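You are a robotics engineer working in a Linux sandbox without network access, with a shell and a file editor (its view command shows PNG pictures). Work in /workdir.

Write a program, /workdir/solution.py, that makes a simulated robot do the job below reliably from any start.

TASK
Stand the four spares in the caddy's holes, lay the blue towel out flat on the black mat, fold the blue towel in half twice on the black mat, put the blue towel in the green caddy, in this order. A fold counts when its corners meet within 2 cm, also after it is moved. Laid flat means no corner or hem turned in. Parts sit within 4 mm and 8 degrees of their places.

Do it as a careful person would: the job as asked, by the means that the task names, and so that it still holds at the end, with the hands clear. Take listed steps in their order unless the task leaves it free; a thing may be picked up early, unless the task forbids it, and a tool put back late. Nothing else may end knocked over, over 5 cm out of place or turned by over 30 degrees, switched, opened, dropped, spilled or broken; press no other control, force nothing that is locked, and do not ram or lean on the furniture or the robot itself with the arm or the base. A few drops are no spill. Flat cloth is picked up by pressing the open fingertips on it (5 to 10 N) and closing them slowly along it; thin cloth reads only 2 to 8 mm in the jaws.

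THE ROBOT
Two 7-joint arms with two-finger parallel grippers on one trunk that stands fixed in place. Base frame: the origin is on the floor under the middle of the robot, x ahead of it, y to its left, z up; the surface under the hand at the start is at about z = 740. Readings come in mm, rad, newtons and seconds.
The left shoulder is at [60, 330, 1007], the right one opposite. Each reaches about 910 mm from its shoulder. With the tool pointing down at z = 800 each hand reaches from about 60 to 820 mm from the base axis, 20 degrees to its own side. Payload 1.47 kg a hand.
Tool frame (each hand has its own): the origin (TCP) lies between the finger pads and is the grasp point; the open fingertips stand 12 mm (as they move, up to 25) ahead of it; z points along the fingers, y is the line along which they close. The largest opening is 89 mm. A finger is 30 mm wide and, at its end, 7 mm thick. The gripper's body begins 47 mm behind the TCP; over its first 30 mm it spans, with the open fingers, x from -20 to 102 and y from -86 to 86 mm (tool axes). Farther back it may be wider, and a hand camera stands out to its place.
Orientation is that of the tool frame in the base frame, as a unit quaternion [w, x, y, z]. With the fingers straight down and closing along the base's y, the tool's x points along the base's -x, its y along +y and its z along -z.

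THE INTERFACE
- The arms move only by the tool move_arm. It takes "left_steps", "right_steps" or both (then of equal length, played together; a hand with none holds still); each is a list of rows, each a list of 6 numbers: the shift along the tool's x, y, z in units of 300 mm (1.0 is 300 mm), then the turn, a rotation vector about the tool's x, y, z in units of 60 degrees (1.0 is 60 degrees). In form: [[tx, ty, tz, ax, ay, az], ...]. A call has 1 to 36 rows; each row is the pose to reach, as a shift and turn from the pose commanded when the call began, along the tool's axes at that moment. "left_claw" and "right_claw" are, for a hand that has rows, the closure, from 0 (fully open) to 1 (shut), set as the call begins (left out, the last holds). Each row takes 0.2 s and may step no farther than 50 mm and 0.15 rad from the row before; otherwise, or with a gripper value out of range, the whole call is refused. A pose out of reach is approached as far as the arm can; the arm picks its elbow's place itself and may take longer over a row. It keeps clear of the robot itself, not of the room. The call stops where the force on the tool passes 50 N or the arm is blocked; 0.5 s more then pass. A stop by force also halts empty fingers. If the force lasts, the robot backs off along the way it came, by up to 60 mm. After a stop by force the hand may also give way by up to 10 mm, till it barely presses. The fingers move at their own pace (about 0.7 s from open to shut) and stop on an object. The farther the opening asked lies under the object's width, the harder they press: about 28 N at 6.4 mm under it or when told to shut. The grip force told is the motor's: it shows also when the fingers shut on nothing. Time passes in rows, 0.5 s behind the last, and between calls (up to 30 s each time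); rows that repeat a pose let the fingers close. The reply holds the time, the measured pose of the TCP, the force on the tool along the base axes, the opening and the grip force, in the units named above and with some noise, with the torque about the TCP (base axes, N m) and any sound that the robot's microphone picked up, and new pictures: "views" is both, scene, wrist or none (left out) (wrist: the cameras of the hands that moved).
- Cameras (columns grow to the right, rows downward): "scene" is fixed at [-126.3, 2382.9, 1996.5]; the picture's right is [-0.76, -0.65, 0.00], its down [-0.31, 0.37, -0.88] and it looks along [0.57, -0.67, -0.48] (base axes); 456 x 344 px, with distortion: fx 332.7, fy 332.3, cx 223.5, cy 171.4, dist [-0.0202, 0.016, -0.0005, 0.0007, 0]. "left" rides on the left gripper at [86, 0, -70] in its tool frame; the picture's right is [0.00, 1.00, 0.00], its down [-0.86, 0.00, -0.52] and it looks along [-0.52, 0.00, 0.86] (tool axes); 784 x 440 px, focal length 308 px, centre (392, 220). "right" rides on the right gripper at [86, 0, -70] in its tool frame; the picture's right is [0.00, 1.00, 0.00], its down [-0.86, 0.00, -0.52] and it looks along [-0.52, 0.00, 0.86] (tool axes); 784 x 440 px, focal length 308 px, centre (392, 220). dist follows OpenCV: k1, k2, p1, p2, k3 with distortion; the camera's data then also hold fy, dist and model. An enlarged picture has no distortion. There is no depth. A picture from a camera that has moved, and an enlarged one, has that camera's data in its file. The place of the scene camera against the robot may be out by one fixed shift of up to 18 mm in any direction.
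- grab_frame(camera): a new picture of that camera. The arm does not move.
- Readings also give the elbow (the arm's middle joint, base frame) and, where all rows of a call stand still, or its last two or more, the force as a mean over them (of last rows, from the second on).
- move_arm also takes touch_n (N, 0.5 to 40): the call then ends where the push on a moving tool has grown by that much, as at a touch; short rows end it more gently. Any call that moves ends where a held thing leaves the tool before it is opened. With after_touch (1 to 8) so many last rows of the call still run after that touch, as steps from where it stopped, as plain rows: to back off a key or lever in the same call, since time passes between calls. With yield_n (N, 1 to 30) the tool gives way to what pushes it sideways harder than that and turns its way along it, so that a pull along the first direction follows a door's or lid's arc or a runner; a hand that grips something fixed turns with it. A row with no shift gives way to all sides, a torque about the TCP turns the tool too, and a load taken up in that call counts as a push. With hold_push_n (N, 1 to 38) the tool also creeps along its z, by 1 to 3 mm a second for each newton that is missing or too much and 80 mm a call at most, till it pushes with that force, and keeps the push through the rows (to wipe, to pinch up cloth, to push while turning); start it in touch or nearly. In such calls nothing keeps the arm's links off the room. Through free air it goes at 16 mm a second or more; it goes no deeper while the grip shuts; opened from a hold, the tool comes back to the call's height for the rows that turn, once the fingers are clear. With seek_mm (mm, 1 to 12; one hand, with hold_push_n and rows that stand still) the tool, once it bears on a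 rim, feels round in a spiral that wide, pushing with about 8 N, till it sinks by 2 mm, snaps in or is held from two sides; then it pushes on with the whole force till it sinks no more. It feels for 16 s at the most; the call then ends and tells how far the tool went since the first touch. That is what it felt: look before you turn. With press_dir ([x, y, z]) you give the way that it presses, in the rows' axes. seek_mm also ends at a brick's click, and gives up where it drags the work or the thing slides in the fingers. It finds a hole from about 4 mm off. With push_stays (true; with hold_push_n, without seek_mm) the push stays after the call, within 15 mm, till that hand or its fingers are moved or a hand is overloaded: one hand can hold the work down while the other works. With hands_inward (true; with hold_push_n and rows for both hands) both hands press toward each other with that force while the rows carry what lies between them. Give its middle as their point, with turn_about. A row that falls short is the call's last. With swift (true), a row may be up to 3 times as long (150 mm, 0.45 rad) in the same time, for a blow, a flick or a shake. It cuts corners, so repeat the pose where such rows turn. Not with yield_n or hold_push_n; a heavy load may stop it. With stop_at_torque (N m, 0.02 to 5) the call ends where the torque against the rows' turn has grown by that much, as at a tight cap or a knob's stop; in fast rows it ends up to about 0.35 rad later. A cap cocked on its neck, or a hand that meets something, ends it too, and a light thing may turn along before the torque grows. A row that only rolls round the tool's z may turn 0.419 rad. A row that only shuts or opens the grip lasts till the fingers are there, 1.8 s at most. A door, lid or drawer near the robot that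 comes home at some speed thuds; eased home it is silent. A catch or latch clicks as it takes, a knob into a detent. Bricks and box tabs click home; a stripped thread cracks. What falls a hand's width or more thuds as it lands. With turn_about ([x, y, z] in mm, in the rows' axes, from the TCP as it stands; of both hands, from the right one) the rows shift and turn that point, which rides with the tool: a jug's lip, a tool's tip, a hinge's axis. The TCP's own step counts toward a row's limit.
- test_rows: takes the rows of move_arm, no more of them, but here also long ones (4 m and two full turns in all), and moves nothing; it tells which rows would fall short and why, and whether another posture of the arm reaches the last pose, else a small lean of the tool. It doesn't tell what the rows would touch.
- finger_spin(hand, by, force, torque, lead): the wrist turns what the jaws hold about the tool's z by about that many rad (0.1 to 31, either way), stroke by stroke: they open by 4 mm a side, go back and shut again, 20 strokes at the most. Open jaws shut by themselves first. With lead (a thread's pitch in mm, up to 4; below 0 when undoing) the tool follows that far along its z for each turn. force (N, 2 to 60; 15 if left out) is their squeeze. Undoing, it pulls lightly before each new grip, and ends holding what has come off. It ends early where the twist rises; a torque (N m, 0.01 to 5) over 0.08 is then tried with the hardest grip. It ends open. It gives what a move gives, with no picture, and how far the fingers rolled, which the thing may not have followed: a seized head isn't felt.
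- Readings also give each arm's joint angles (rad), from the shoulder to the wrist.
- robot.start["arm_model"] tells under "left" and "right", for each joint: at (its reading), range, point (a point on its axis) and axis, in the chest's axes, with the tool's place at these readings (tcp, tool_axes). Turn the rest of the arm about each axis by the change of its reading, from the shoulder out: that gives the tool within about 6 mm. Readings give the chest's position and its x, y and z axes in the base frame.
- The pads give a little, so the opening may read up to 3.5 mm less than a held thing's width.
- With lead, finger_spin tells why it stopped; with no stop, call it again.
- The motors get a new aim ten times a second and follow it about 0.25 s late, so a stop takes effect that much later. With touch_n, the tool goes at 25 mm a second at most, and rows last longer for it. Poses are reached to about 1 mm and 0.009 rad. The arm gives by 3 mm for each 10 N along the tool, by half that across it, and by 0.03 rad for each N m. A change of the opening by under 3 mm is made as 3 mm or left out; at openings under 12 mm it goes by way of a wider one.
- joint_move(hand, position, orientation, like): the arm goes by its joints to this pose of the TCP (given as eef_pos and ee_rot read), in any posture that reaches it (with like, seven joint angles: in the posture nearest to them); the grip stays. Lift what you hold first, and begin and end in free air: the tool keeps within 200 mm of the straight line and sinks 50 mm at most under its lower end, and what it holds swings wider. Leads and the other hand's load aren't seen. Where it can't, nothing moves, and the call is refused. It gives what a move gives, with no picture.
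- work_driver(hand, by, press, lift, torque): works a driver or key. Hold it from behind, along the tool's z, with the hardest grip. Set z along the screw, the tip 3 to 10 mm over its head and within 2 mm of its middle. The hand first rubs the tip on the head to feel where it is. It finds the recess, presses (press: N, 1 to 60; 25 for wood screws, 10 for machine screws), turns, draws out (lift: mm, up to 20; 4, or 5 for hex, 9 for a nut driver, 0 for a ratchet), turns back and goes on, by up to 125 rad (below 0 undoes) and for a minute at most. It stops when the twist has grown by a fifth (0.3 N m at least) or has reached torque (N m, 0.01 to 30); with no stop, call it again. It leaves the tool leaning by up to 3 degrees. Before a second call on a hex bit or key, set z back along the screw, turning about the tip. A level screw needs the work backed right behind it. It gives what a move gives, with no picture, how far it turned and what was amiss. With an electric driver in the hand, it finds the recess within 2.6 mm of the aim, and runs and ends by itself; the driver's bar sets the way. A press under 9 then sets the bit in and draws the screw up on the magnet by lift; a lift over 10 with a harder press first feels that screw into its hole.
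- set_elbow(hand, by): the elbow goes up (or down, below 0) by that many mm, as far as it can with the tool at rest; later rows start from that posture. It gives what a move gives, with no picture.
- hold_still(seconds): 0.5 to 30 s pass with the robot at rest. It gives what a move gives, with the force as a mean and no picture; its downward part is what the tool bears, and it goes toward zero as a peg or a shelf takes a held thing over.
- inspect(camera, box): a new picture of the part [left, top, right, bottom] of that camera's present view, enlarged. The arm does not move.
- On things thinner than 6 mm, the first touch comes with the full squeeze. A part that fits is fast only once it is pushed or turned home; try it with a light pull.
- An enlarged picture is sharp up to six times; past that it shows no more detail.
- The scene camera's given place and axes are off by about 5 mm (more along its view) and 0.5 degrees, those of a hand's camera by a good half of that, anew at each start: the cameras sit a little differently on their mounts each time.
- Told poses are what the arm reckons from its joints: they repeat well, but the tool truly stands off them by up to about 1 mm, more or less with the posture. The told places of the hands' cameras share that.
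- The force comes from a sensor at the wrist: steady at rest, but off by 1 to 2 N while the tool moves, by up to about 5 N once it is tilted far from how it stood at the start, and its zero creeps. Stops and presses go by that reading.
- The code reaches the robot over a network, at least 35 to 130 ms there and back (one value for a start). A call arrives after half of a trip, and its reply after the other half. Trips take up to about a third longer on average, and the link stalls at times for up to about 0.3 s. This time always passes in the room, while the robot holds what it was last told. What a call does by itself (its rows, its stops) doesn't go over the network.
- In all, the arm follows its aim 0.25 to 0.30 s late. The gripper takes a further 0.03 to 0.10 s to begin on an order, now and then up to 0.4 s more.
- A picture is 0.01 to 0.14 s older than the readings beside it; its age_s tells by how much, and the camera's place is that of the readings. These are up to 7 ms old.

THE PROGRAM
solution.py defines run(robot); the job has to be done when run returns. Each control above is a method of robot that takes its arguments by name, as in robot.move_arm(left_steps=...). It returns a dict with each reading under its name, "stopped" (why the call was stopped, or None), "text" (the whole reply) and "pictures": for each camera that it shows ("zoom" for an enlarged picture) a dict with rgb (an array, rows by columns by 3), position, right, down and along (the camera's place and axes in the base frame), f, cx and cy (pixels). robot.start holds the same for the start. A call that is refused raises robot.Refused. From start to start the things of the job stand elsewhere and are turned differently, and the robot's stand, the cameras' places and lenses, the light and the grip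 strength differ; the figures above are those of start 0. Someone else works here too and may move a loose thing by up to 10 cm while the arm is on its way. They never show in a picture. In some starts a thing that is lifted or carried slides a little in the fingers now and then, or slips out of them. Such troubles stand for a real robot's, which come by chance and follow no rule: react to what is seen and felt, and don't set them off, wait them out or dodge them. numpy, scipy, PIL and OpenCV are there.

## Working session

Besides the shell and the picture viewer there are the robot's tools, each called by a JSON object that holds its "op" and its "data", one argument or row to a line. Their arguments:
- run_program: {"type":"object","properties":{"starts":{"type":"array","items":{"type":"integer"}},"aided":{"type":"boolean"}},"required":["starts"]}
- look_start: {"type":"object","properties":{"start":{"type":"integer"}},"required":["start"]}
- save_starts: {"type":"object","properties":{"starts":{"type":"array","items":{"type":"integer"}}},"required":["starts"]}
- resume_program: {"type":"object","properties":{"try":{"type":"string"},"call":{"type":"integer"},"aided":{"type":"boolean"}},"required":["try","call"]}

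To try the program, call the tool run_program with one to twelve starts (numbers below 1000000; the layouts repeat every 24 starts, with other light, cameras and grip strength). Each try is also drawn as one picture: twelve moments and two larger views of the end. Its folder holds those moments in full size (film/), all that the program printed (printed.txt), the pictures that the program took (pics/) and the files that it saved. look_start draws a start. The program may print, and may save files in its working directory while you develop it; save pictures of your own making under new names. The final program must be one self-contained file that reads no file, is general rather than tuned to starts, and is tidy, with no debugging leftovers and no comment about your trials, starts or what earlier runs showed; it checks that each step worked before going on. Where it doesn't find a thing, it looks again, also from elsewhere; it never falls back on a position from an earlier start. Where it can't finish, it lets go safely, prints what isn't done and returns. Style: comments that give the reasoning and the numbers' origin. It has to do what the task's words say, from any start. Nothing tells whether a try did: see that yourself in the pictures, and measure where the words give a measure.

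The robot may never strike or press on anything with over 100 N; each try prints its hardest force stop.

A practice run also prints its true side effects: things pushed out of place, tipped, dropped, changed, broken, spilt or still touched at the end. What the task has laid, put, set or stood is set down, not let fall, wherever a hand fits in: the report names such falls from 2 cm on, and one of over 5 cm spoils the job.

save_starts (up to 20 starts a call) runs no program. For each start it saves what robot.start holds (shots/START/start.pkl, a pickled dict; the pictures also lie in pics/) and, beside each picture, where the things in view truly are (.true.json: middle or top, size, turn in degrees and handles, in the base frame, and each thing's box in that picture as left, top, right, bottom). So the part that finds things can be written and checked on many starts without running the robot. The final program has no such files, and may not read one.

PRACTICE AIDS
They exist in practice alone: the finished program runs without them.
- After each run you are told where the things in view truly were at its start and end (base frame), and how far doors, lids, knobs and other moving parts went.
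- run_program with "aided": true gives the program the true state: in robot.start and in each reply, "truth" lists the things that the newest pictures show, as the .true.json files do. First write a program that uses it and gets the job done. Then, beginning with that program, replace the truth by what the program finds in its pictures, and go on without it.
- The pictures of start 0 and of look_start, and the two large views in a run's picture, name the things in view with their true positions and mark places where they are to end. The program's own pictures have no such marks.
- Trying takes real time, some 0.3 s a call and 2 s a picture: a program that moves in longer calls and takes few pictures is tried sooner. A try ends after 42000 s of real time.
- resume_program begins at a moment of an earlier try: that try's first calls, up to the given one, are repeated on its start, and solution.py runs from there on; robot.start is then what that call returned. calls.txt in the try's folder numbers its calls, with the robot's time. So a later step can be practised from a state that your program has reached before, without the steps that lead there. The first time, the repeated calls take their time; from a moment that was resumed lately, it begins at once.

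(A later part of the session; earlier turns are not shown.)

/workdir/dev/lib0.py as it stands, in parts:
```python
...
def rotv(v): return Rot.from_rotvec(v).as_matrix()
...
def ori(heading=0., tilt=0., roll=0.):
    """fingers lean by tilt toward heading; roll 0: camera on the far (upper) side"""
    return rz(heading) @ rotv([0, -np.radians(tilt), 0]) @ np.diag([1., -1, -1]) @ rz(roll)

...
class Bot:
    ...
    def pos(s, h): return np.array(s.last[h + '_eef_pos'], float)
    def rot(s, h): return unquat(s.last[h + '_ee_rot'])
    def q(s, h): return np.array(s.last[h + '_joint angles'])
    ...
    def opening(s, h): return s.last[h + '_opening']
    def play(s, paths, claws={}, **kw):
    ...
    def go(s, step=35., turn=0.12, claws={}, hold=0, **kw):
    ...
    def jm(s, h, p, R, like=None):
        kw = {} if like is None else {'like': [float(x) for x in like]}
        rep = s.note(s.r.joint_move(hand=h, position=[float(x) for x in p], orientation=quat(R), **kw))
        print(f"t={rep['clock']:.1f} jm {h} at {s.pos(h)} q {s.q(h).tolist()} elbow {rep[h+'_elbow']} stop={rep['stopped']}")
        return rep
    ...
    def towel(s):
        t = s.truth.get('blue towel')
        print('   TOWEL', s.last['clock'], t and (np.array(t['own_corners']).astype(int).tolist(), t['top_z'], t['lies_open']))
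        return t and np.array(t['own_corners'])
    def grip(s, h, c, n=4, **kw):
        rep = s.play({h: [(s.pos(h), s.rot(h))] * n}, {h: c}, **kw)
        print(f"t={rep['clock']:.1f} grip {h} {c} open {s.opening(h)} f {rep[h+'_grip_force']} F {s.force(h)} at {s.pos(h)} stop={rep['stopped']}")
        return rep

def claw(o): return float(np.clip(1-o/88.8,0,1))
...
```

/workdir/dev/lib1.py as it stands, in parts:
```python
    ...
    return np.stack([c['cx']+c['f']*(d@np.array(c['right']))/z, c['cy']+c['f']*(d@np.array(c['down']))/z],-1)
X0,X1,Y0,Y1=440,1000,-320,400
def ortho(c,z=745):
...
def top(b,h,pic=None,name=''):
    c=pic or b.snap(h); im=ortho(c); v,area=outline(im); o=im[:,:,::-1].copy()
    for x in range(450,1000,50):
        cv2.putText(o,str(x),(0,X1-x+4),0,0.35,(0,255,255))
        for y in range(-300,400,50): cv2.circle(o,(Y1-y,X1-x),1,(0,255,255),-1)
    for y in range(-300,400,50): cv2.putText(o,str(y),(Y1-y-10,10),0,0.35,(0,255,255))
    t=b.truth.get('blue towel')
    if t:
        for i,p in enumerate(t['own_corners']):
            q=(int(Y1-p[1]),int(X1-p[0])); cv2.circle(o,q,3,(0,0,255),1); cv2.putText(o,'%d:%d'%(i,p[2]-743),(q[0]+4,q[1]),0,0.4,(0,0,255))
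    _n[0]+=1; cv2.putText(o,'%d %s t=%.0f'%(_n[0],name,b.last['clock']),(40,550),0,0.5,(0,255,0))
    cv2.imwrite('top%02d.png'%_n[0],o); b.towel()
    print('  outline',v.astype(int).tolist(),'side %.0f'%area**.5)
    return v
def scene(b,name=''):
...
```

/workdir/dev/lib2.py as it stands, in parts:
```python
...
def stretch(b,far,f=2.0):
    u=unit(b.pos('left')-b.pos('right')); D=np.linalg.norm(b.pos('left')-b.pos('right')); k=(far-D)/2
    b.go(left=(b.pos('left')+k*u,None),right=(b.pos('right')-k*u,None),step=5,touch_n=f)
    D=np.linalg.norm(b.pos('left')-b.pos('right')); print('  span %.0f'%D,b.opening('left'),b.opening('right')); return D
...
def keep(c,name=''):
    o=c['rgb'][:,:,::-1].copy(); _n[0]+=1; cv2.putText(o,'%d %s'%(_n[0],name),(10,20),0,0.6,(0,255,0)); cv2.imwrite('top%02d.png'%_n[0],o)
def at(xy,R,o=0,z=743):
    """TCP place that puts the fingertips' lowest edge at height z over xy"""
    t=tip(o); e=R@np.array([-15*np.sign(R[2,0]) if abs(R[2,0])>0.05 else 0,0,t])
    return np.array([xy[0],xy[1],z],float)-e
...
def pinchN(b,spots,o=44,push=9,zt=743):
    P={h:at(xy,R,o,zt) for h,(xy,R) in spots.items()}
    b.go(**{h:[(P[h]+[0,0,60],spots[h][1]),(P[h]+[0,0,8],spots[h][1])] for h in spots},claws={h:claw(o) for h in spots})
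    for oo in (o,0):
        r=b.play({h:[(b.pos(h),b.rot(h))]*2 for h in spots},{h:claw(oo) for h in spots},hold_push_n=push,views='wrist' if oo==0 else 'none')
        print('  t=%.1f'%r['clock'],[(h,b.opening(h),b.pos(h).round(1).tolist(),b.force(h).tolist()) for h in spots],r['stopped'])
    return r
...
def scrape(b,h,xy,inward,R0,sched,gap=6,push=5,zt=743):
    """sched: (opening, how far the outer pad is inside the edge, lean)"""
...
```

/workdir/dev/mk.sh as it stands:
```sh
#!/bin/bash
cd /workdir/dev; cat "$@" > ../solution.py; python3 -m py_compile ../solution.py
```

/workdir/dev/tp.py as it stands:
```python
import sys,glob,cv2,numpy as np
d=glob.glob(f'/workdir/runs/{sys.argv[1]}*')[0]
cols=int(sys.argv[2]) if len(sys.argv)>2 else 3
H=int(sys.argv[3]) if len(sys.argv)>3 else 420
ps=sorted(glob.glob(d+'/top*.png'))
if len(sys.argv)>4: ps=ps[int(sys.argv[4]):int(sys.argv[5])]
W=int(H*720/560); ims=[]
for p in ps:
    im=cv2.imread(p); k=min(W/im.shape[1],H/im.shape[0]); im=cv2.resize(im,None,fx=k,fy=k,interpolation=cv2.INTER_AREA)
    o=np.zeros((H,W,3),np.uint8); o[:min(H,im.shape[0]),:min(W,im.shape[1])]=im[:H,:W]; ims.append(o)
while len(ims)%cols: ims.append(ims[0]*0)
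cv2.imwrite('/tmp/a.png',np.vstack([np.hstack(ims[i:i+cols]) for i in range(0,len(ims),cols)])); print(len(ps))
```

View /tmp/a.png

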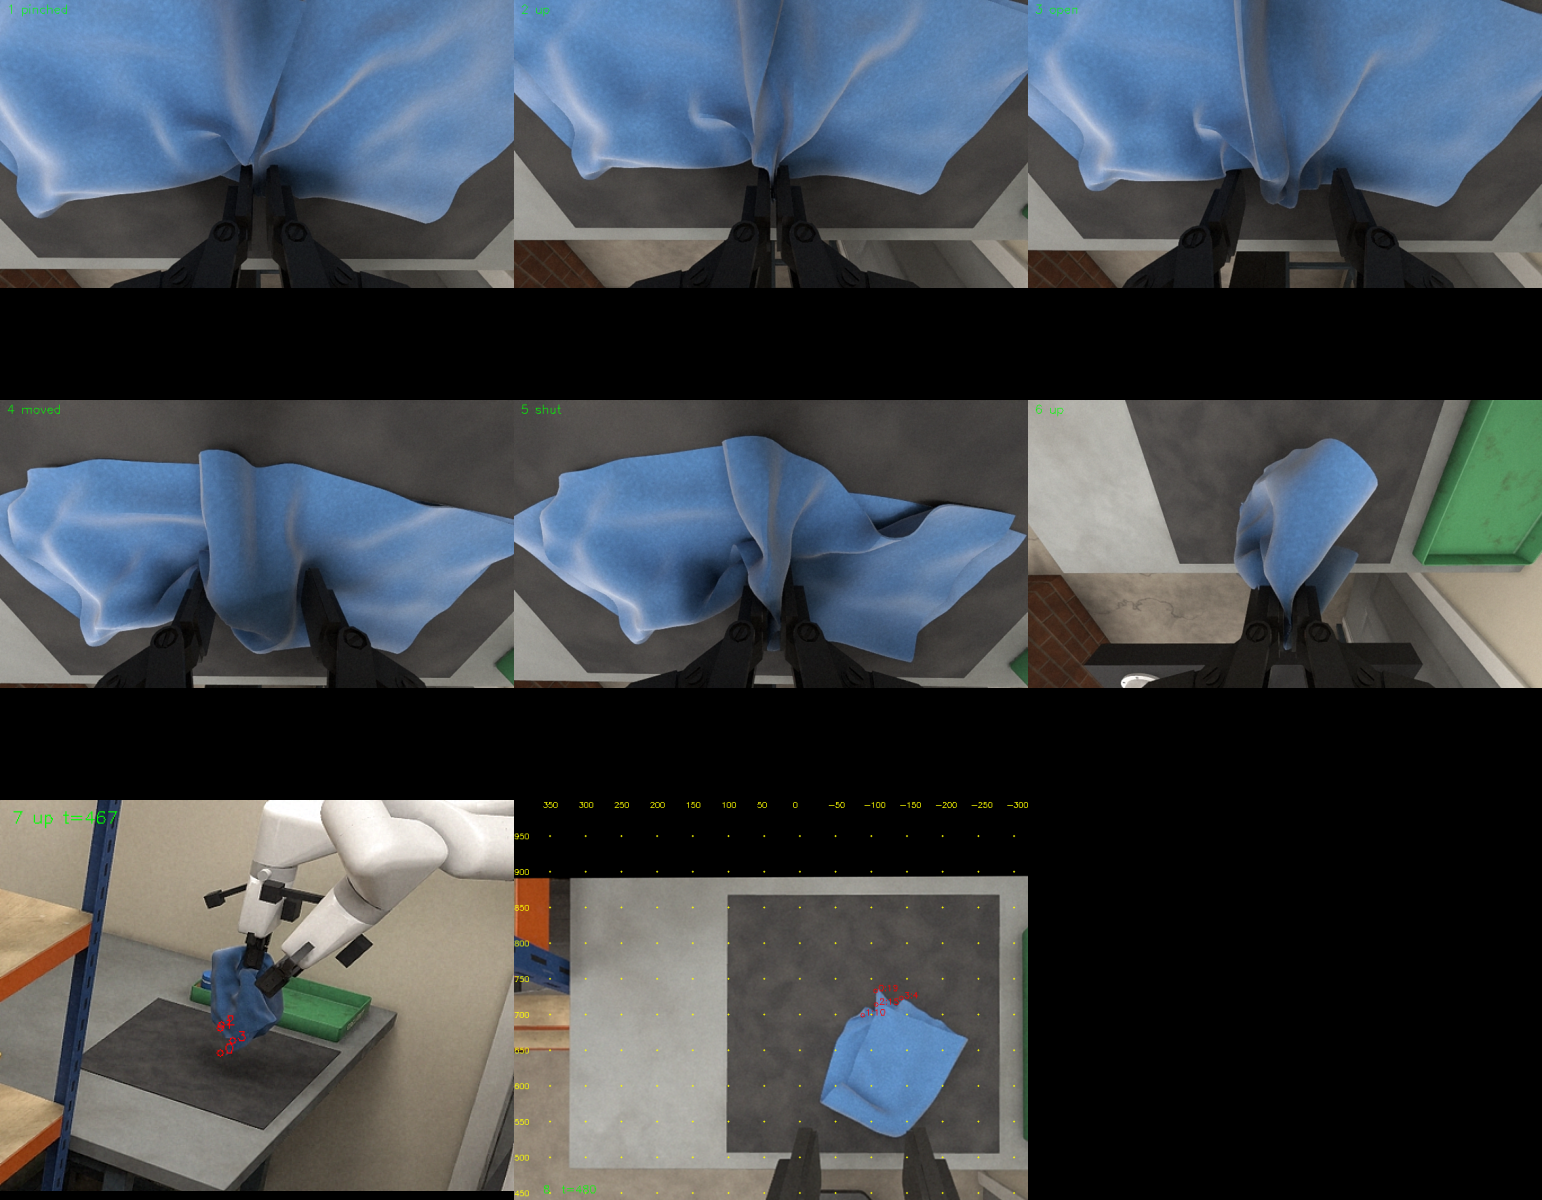

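```bash
cd /workdir/dev; cat > e28.py <<'E'
def run(robot):
    b=Bot(robot); t0=time.time()
    b.jm('left',(520,200,1050),ori(0,31),[0.3,-0.2,0,2.2,-0.3,0.5,0.6])
    RL,RR=ori(0,0,90),ori(0,0,-90)
    b.go(left=((640,100,900),RL),right=((640,-237,900),RR))
    r=pinchN(b,{'left':((668,64),RL),'right':((669,-238),RR)})
    r=b.go(left=((700,62,935),ori(0,10,90)),right=((700,-236,935),ori(0,10,-90)),hold=1)
    D=stretch(b,315,1.5)
    yr=-318; yl=yr+D-2
    path=[(740,935,20),(700,880,20),(630,845,22),(565,790,25)]
    b.go(left=[((x,yl,z),ori(0,t,90)) for x,z,t in path[:3]]+[((565,yl-4,782),ori(0,25,90))],right=[((x,yr,z+dz),ori(0,t,-90)) for (x,z,t),dz in zip(path,(10,20,22,20))],step=30)
    b.towel()
    b.play({h:[(b.pos(h),b.rot(h))] for h in ('left','right')},{'left':0.6,'right':0.6})
    r=b.go(left=[(b.pos('left')+[-20,0,60],None),((450,350,1100),ori(0,31))],right=[(b.pos('right')+[-20,0,60],None),((550,-170,1030),ori(0,31))],views='wrist')
    top(b,'right',r['pictures']['right']); keep(r['pictures']['right'])
    def T(a): return rotv([np.radians(a),0,0])@ori(0,0)
    r=b.go(right=[((630,-330,900),T(30)),((630,-375,810),T(45))],claws={'right':claw(40)},views='wrist'); keep(r['pictures']['right']); print(b.q('right'),b.last['right_elbow'])
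    scene(b,'before')
    print('real',time.time()-t0)
E
./mk.sh lib0.py lib1.py lib2.py e28.py
```

```text
(no output)
```

{"op": "resume_program", "data": {
  "try": "024_start0",
  "call": 192,
  "aided": true
}}

```text
start 0: the program ran to its end; ended at 447 s after 15 calls; force stops 0; side effects: none; picture: runs/036_start0/film.png
truly, at the start (base frame, mm): grease pot middle [671.0, -43.0, 770.0], turned -97.0 degrees; oil phial middle [623.0, -106.0, 785.0], turned -69.0 degrees; plug carton middle [727.0, -104.0, 780.0], turned -80.0 degrees; tube spanner middle [583.0, -192.0, 778.0], turned -89.0 degrees; blue towel middle [727.0, 218.0, 759.0], its own corners [[699.0, 221.0, 741.0], [672.0, 152.0, 765.0], [665.0, 182.0, 772.0], [830.0, 277.0, 741.0]], 23% lying open; black mat top [690.0, -85.0, 743.0], turned -90.0 degrees; green caddy top [648.0, -405.0, 744.0], turned -90.0 degrees; green caddy middle [675.0, -405.0, 757.0], turned -90.0 degrees
truly, at the end (base frame, mm): grease pot middle [793.0, -340.0, 771.0], turned -102.0 degrees; oil phial middle [793.0, -391.0, 786.0], turned -77.0 degrees; plug carton middle [794.0, -434.0, 781.0], turned -90.0 degrees; tube spanner middle [794.0, -473.0, 779.0], turned -108.0 degrees; blue towel middle [626.0, -161.0, 750.0], its own corners [[676.0, 17.0, 749.0], [671.0, -3.0, 746.0], [685.0, -327.0, 791.0], [627.0, -281.0, 741.0]], 48% lying open; black mat top [690.0, -85.0, 743.0], turned -90.0 degrees; green caddy top [647.0, -406.0, 744.0], turned -90.0 degrees; green caddy middle [674.0, -405.0, 757.0], turned -90.0 degrees
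t=414.9 jm left at [ 520.4  199.4 1049.8] q [0.384, -0.351, -0.052, 2.351, -0.314, 0.648, 0.538] elbow [13.0, 351.9, 1300.0] stop=None
  t=422.3 [('left', 43.9, [667.5, 63.8, 768.0], [-0.7, 0.5, 2.9]), ('right', 43.9, [669.6, -238.7, 767.9], [-0.9, 0.0, 1.6])] None
  t=428.1 [('left', 3.2, [669.3, 62.3, 769.2], [-1.4, 0.0, 8.8]), ('right', 3.2, [670.0, -237.9, 768.5], [-3.6, 0.2, 9.0])] None
t=430.6 left at [699.8  61.9 926.4] err [-0.2 -0.1 -8.6] 0.7deg open 2.3 F [ 0.4 -0.2 -0.4] q [0.48, 0.72, -0.1, 1.18, 0.0, 1.1, -1.16] stop=None
t=430.6 right at [ 700.8 -236.7  929.2] err [ 0.8 -0.7 -5.8] 0.7deg open 2.9 F [-0.1  0.  -0.5] q [-0.01, 0.52, 0.22, 1.49, -0.16, 0.98, -1.32] stop=None
t=431.9 left at [700.2  68.1 926.1] err [ 0.4 -2.  -0.2] 0.1deg open 2.3 F [ 0.5 -1.2 -0.4] q [0.48, 0.71, -0.1, 1.2, 0.0, 1.09, -1.18] stop=stopped in row 2 (left hand): the force on the tool changed by as much as was asked; the c
t=431.9 right at [ 700.9 -242.2  929.1] err [ 0.1  2.7 -0.2] 0.2deg open 2.9 F [-0.1  1.1 -0.6] q [-0.02, 0.52, 0.22, 1.5, -0.16, 0.98, -1.34] stop=stopped in row 2 (left hand): the force on the tool changed by as much as was asked; the c
  span 310 2.3 2.9
   TOWEL 435.3 ([[676, 17, 748], [671, -4, 746], [689, -333, 788], [627, -281, 741]], 798.0, 0.46)
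   TOWEL 440.2 ([[676, 17, 749], [671, -3, 746], [685, -327, 791], [627, -281, 741]], 793.0, 0.48)
  outline [[674, 14], [562, 12], [568, -91], [552, -319], [692, -319], [687, -286], [693, -24]] side 205
  elbow [35.1, -284.9, 1299.9] -> [35.1, -284.9, 1299.9] 1.0 s
  elbow [197.8, -374.0, 1267.1] -> [197.8, -374.0, 1267.1] 0.9 s
t=446.6 right at [ 629.7 -337.1  886.9] err [-0.3 37.9 76.9] 13.0deg open 40.0 F [-0.7 -0.4 -0.4] q [-0.42, 0.51, 0.26, 1.67, 0.47, 1.14, -0.42] stop=stopped in row 2 (right hand): the arm was blocked (forearm on something outside); the com
[-0.4  0.5  0.3  1.7  0.5  1.1 -0.4] [236.0, -393.8, 1237.9]
   TOWEL 446.6 ([[676, 17, 749], [671, -3, 746], [685, -327, 791], [627, -281, 741]], 793.0, 0.48)
real 80.45467901229858
```

```bash
cd /workdir/dev; python3 tp.py 036 2 560; tail -2 ../runs/036_start0/calls.txt
```

```text
4
206 446.6 s move_arm
207 446.7 s inspect
```

View /tmp/a.png

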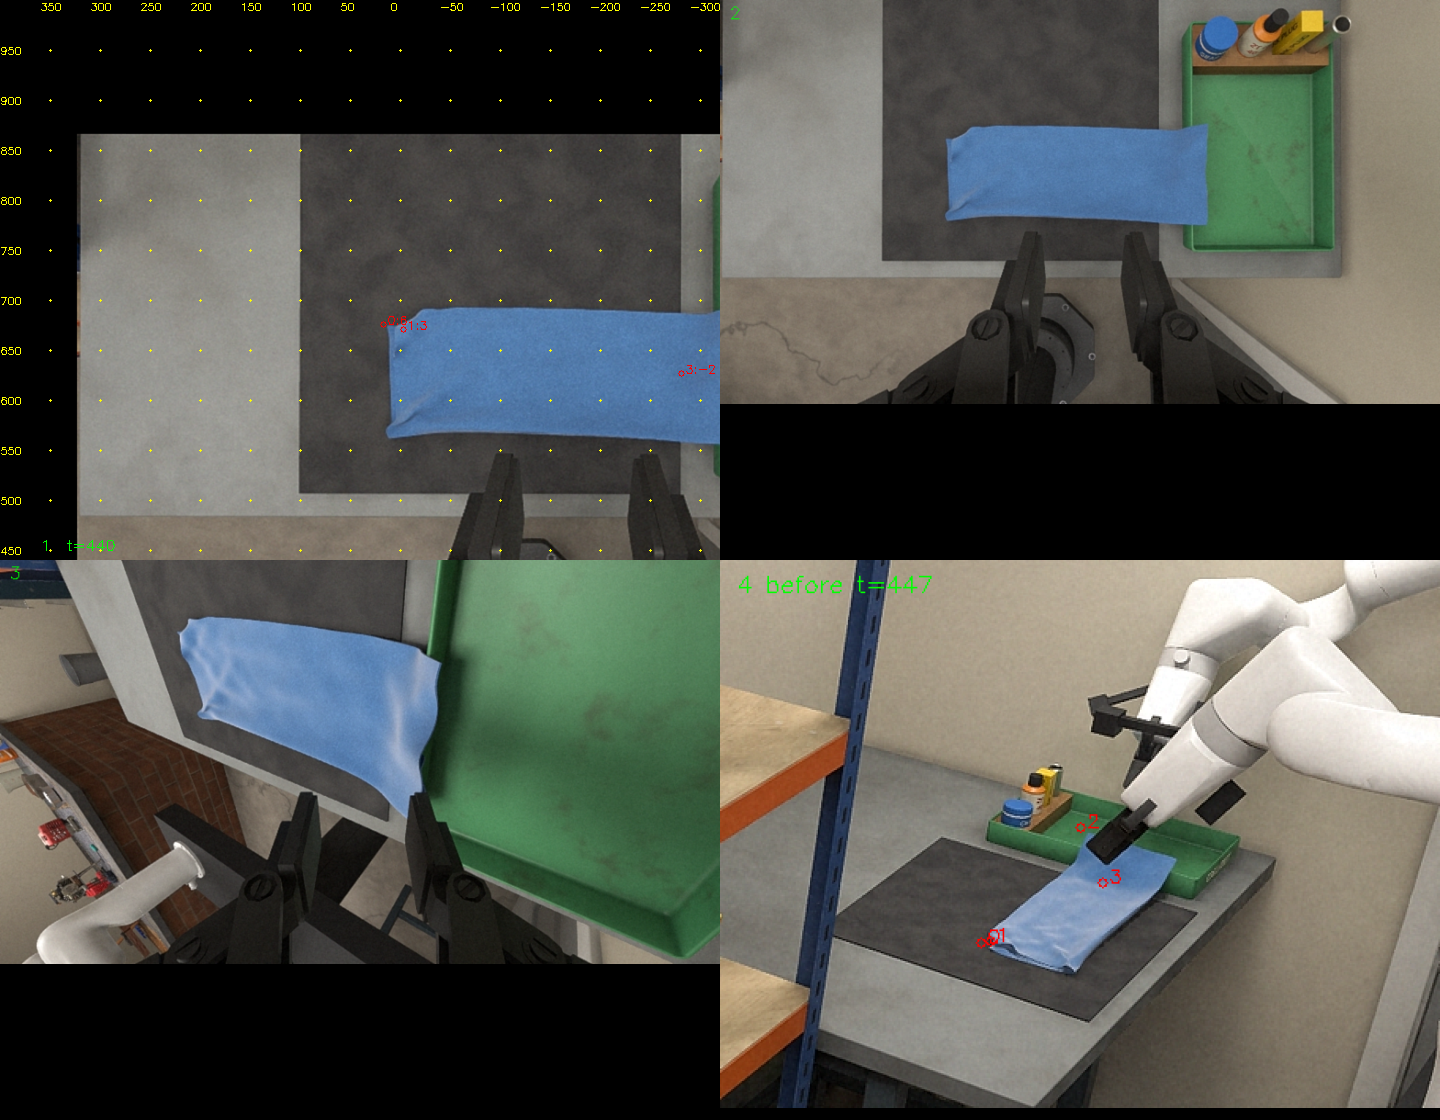

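```bash
cd /workdir/dev; sed -i 's/X0,X1,Y0,Y1=440,1000,-320,400/X0,X1,Y0,Y1=440,1000,-520,200/' lib1.py; sed -i 's/for y in range(-300,400,50)/for y in range(-500,400,50)/g' lib1.py; cat > e29.py <<'E'
def run(robot):
    b=Bot(robot); t0=time.time()
    R=ori(0,0)
    r=b.go(right=[((640,-100,1000),R),((630,-150,1085),R),((630,-225,1085),R)],views='wrist',hold=3); keep(r['pictures']['right'],'hang'); scene(b,'hang')
    r=b.go(right=[((630,-190,1050),R),((630,-30,895),R)],step=25,views='wrist',hold=1); keep(r['pictures']['right'],'half'); c=b.towel()
    ye=c[0][1]; xe=c[0][0]
    r=b.go(right=[((630,-60,885),R),((630,-110,840),R),((630,ye+52,780),R)],step=20,views='wrist',hold=1); keep(r['pictures']['right'],'down'); b.towel()
    r=b.grip('right',claw(80),n=1,views='wrist'); keep(r['pictures']['right'],'open'); b.towel()
    r=b.go(right=[(b.pos('right')+[0,0,60],R),((550,-130,1000),ori(0,31))],views='wrist')
    top(b,'right',r['pictures']['right'])
    print('real',time.time()-t0)
E
./mk.sh lib0.py lib1.py lib2.py e29.py
```

```text
(no output)
```

{"op": "resume_program", "data": {
  "try": "031_start0",
  "call": 218,
  "aided": true
}}

```text
start 0: the program ran to its end; ended at 472 s after 6 calls; force stops 0; side effects: none; picture: runs/037_start0/film.png
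truly, at the start (base frame, mm): grease pot middle [671.0, -43.0, 770.0], turned -97.0 degrees; oil phial middle [623.0, -106.0, 785.0], turned -69.0 degrees; plug carton middle [727.0, -104.0, 780.0], turned -80.0 degrees; tube spanner middle [583.0, -192.0, 778.0], turned -89.0 degrees; blue towel middle [727.0, 218.0, 759.0], its own corners [[699.0, 221.0, 741.0], [672.0, 152.0, 765.0], [665.0, 182.0, 772.0], [830.0, 277.0, 741.0]], 23% lying open; black mat top [690.0, -85.0, 743.0], turned -90.0 degrees; green caddy top [648.0, -405.0, 744.0], turned -90.0 degrees; green caddy middle [675.0, -405.0, 757.0], turned -90.0 degrees
truly, at the end (base frame, mm): grease pot middle [793.0, -340.0, 771.0], turned -102.0 degrees; oil phial middle [793.0, -391.0, 786.0], turned -77.0 degrees; plug carton middle [794.0, -434.0, 781.0], turned -90.0 degrees; tube spanner middle [794.0, -473.0, 779.0], turned -108.0 degrees; blue towel middle [625.0, -149.0, 752.0], its own corners [[665.0, -243.0, 744.0], [653.0, -181.0, 750.0], [676.0, -237.0, 744.0], [673.0, -231.0, 745.0]], 26% lying open; black mat top [690.0, -85.0, 743.0], turned -90.0 degrees; green caddy top [647.0, -406.0, 744.0], turned -90.0 degrees; green caddy middle [674.0, -405.0, 757.0], turned -90.0 degrees
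   TOWEL 462.1 ([[670, -208, 757], [652, -186, 781], [669, -260, 1058], [672, -256, 1060]], 1089.0, 0.1)
   TOWEL 465.2 ([[665, -242, 745], [652, -181, 753], [670, -65, 868], [673, -61, 870]], 899.0, 0.29)
   TOWEL 468.2 ([[665, -243, 744], [653, -182, 749], [668, -226, 755], [671, -221, 757]], 786.0, 0.26)
t=469.6 grip right 0.09909909909909909 open 80.3 f 0.1 F [-0.2  0.  -0.4] at [ 629.5 -190.1  780.6] stop=None
   TOWEL 469.6 ([[665, -243, 744], [653, -181, 750], [676, -237, 744], [673, -231, 745]], 777.0, 0.26)
   TOWEL 471.9 ([[665, -243, 744], [653, -181, 750], [676, -237, 744], [673, -231, 745]], 777.0, 0.26)
  outline [[674, -239], [697, -208], [692, -83], [685, -65], [564, -70], [551, -230], [656, -245]] side 152
real 54.93109369277954
```

```bash
cd /workdir/dev; python3 tp.py 037 3 420; tail -2 ../runs/037_start0/calls.txt
```

```text
6
223 469.6 s move_arm
224 471.9 s move_arm
```

View /tmp/a.png

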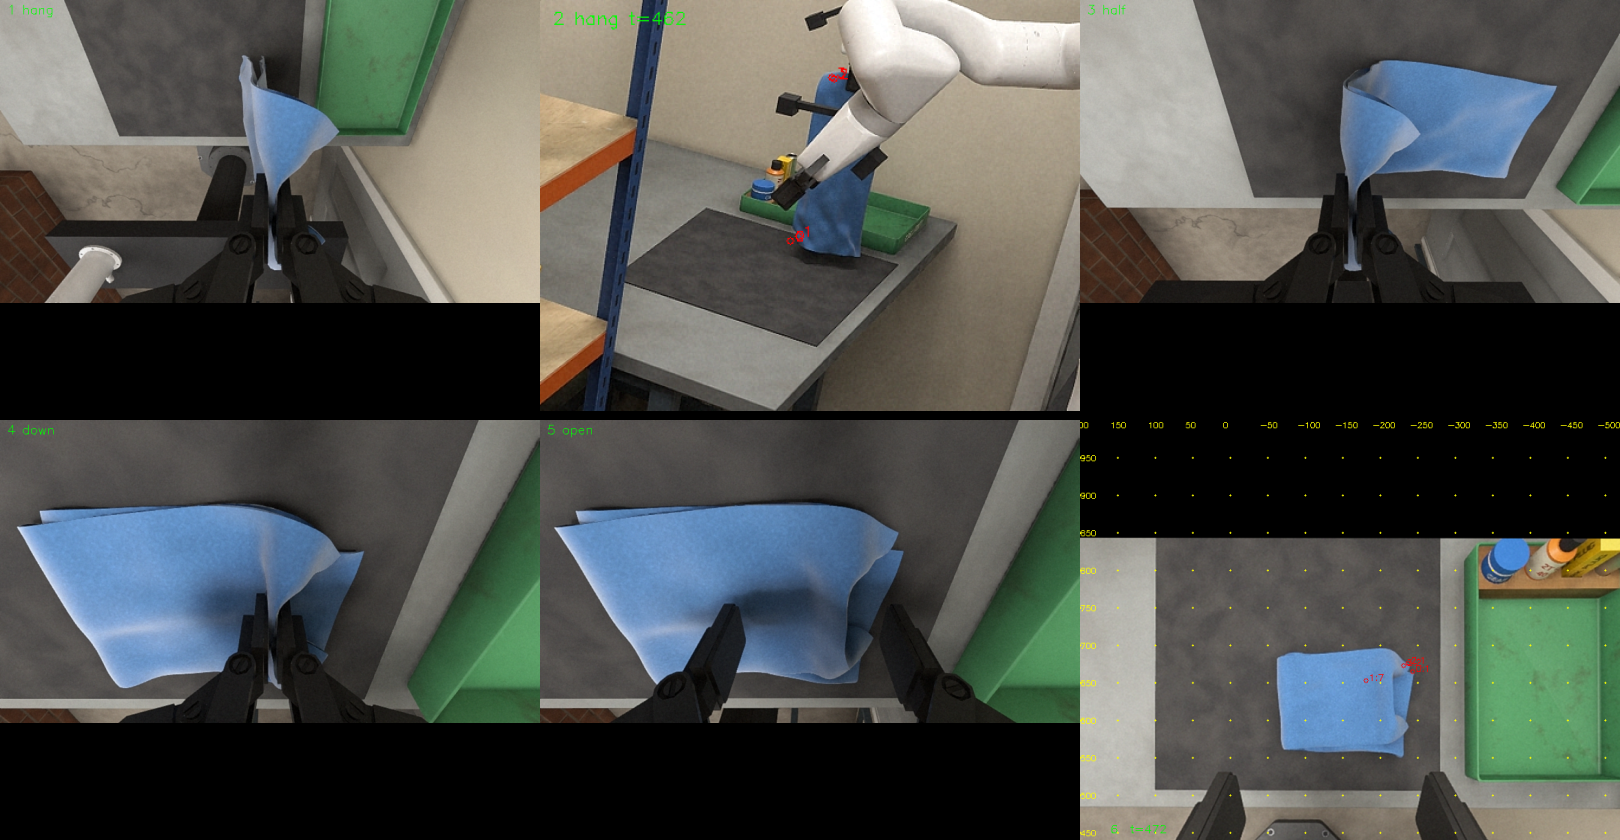

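```bash
cd /workdir/dev; cat > e30.py <<'E'
def run(robot):
    b=Bot(robot); t0=time.time()
    R=ori(0,0)
    a=at([622,-140],R,z=755); e=at([622,-262],R,z=755)
    b.go(right=[(a+[0,0,50],R),(a,R)],claws={'right':1},hold=1)
    r=b.go(right=[(e,R),(e+[0,0,60],R)],step=15,views='wrist'); keep(r['pictures']['right'],'ironed'); b.towel()
    r=b.go(right=[((550,-130,1000),ori(0,31))],views='wrist'); top(b,'right',r['pictures']['right'])
    scrape(b,'right',(626,-67),(0,-1),R,[(86,-6,6),(44,20,6),(0,40,8)])
    r=b.go(right=((626,-125,830),R),hold=1,views='wrist'); keep(r['pictures']['right'],'up'); print(b.opening('right')); b.towel()
    r=b.go(right=((626,-190,930),R),hold=2,views='wrist'); keep(r['pictures']['right'],'up'); print(b.opening('right')); b.towel()
    R2=ori(0,15,-90)
    r=b.go(right=[((650,-250,950),ori(0,5,-45)),((735,-405,945),R2),((735,-405,905),R2)],hold=2,views='wrist'); keep(r['pictures']['right'],'over'); b.towel()
    r=b.go(right=[((705,-405,880),R2),((650,-405,840),R2),((600,-405,782),ori(0,5,-90))],step=20,hold=1,views='wrist'); keep(r['pictures']['right'],'in'); b.towel()
    b.grip('right',claw(60),n=1)
    r=b.go(right=[(b.pos('right')+[0,0,70],None),((540,-330,1000),ori(0,31))],views='wrist')
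    top(b,'right',r['pictures']['right'])
    print('real',time.time()-t0)
E
./mk.sh lib0.py lib1.py lib2.py e30.py
```

```text
(no output)
```

{"op": "resume_program", "data": {
  "try": "037_start0",
  "call": 224,
  "aided": true
}}

```text
start 0: the program ran to its end; ended at 507 s after 21 calls; force stops 0; side effects: none; picture: runs/038_start0/film.png
truly, at the start (base frame, mm): grease pot middle [671.0, -43.0, 770.0], turned -97.0 degrees; oil phial middle [623.0, -106.0, 785.0], turned -69.0 degrees; plug carton middle [727.0, -104.0, 780.0], turned -80.0 degrees; tube spanner middle [583.0, -192.0, 778.0], turned -89.0 degrees; blue towel middle [727.0, 218.0, 759.0], its own corners [[699.0, 221.0, 741.0], [672.0, 152.0, 765.0], [665.0, 182.0, 772.0], [830.0, 277.0, 741.0]], 23% lying open; black mat top [690.0, -85.0, 743.0], turned -90.0 degrees; green caddy top [648.0, -405.0, 744.0], turned -90.0 degrees; green caddy middle [675.0, -405.0, 757.0], turned -90.0 degrees
truly, at the end (base frame, mm): grease pot middle [793.0, -340.0, 771.0], turned -102.0 degrees; oil phial middle [793.0, -391.0, 786.0], turned -77.0 degrees; plug carton middle [794.0, -434.0, 781.0], turned -90.0 degrees; tube spanner middle [794.0, -473.0, 779.0], turned -108.0 degrees; blue towel middle [682.0, -421.0, 759.0], its own corners [[728.0, -453.0, 745.0], [676.0, -400.0, 754.0], [755.0, -327.0, 745.0], [662.0, -397.0, 745.0]], 27% lying open; black mat top [690.0, -85.0, 743.0], turned -90.0 degrees; green caddy top [647.0, -406.0, 744.0], turned -90.0 degrees; green caddy middle [674.0, -405.0, 757.0], turned -90.0 degrees
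   TOWEL 477.5 ([[664, -244, 744], [653, -182, 750], [690, -258, 744], [688, -259, 746]], 780.0, 0.27)
   TOWEL 479.8 ([[664, -244, 744], [653, -182, 750], [690, -258, 744], [688, -259, 746]], 780.0, 0.27)
  outline [[695, -289], [684, -104], [558, -109], [559, -180], [550, -229], [567, -233], [576, -290], [655, -297]] side 158
[ 0.  -0.1 -1. ]
t=483.5 right at [ 626.5 -101.8  760.7] err [0.5 0.6 5.4] 0.1deg open 85.5 F [-0.4 -0.8  1. ] q [0.24, 0.78, 0.22, 1.54, -0.31, 0.9, 0.6] stop=stopped in row 3 (right hand): the force on the tool changed by as much as was asked; the 
[ 0.3  1.9 -2. ] [-0.9  0.7  4.7]
  t=485.7 44.9 [-0.4  0.6 -0.8] [-1.1, 2.6, 3.2] None
   TOWEL 485.7 ([[668, -234, 744], [652, -180, 750], [690, -258, 744], [688, -259, 745]], 782.0, 0.27)
  t=487.1 10.4 [-0.2 -0.   1.1] [-1.8, 2.2, 5.2] None
   TOWEL 487.1 ([[668, -231, 744], [652, -179, 749], [692, -259, 744], [689, -259, 746]], 776.0, 0.24)
9.6
   TOWEL 488.3 ([[668, -231, 744], [653, -180, 750], [692, -259, 744], [689, -259, 746]], 823.0, 0.22)
9.6
   TOWEL 490.1 ([[607, -194, 744], [652, -174, 803], [695, -264, 744], [687, -234, 744]], 925.0, 0.15)
  elbow [227.0, -312.9, 1252.9] -> [227.0, -312.9, 1252.9] 0.9 s
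  elbow [240.2, -373.8, 1239.9] -> [240.2, -373.8, 1239.9] 0.9 s
  elbow [251.8, -394.1, 1225.3] -> [254.9, -363.9, 1229.9] 1.2 s
   TOWEL 499.2 ([[726, -453, 745], [724, -400, 774], [753, -326, 745], [663, -397, 745]], 902.0, 0.14)
   TOWEL 502.0 ([[728, -453, 745], [674, -401, 756], [755, -327, 745], [662, -397, 745]], 800.0, 0.25)
t=503.2 grip right 0.32432432432432434 open 60.5 f 0.2 F [-0.3  0.  -0.6] at [ 600.1 -405.   781.5] stop=None
   TOWEL 506.9 ([[728, -453, 745], [676, -400, 754], [755, -327, 745], [662, -397, 745]], 798.0, 0.27)
  outline [[767, -502], [743, -466], [763, -360], [756, -326], [654, -338], [580, -357], [591, -446], [633, -503], [757, -510]] side 165
real 119.09696841239929
```

```bash
cd /workdir/dev; python3 tp.py 038 3 420; tail -2 ../runs/038_start0/calls.txt
```

```text
9
244 503.2 s move_arm
245 506.9 s move_arm
```

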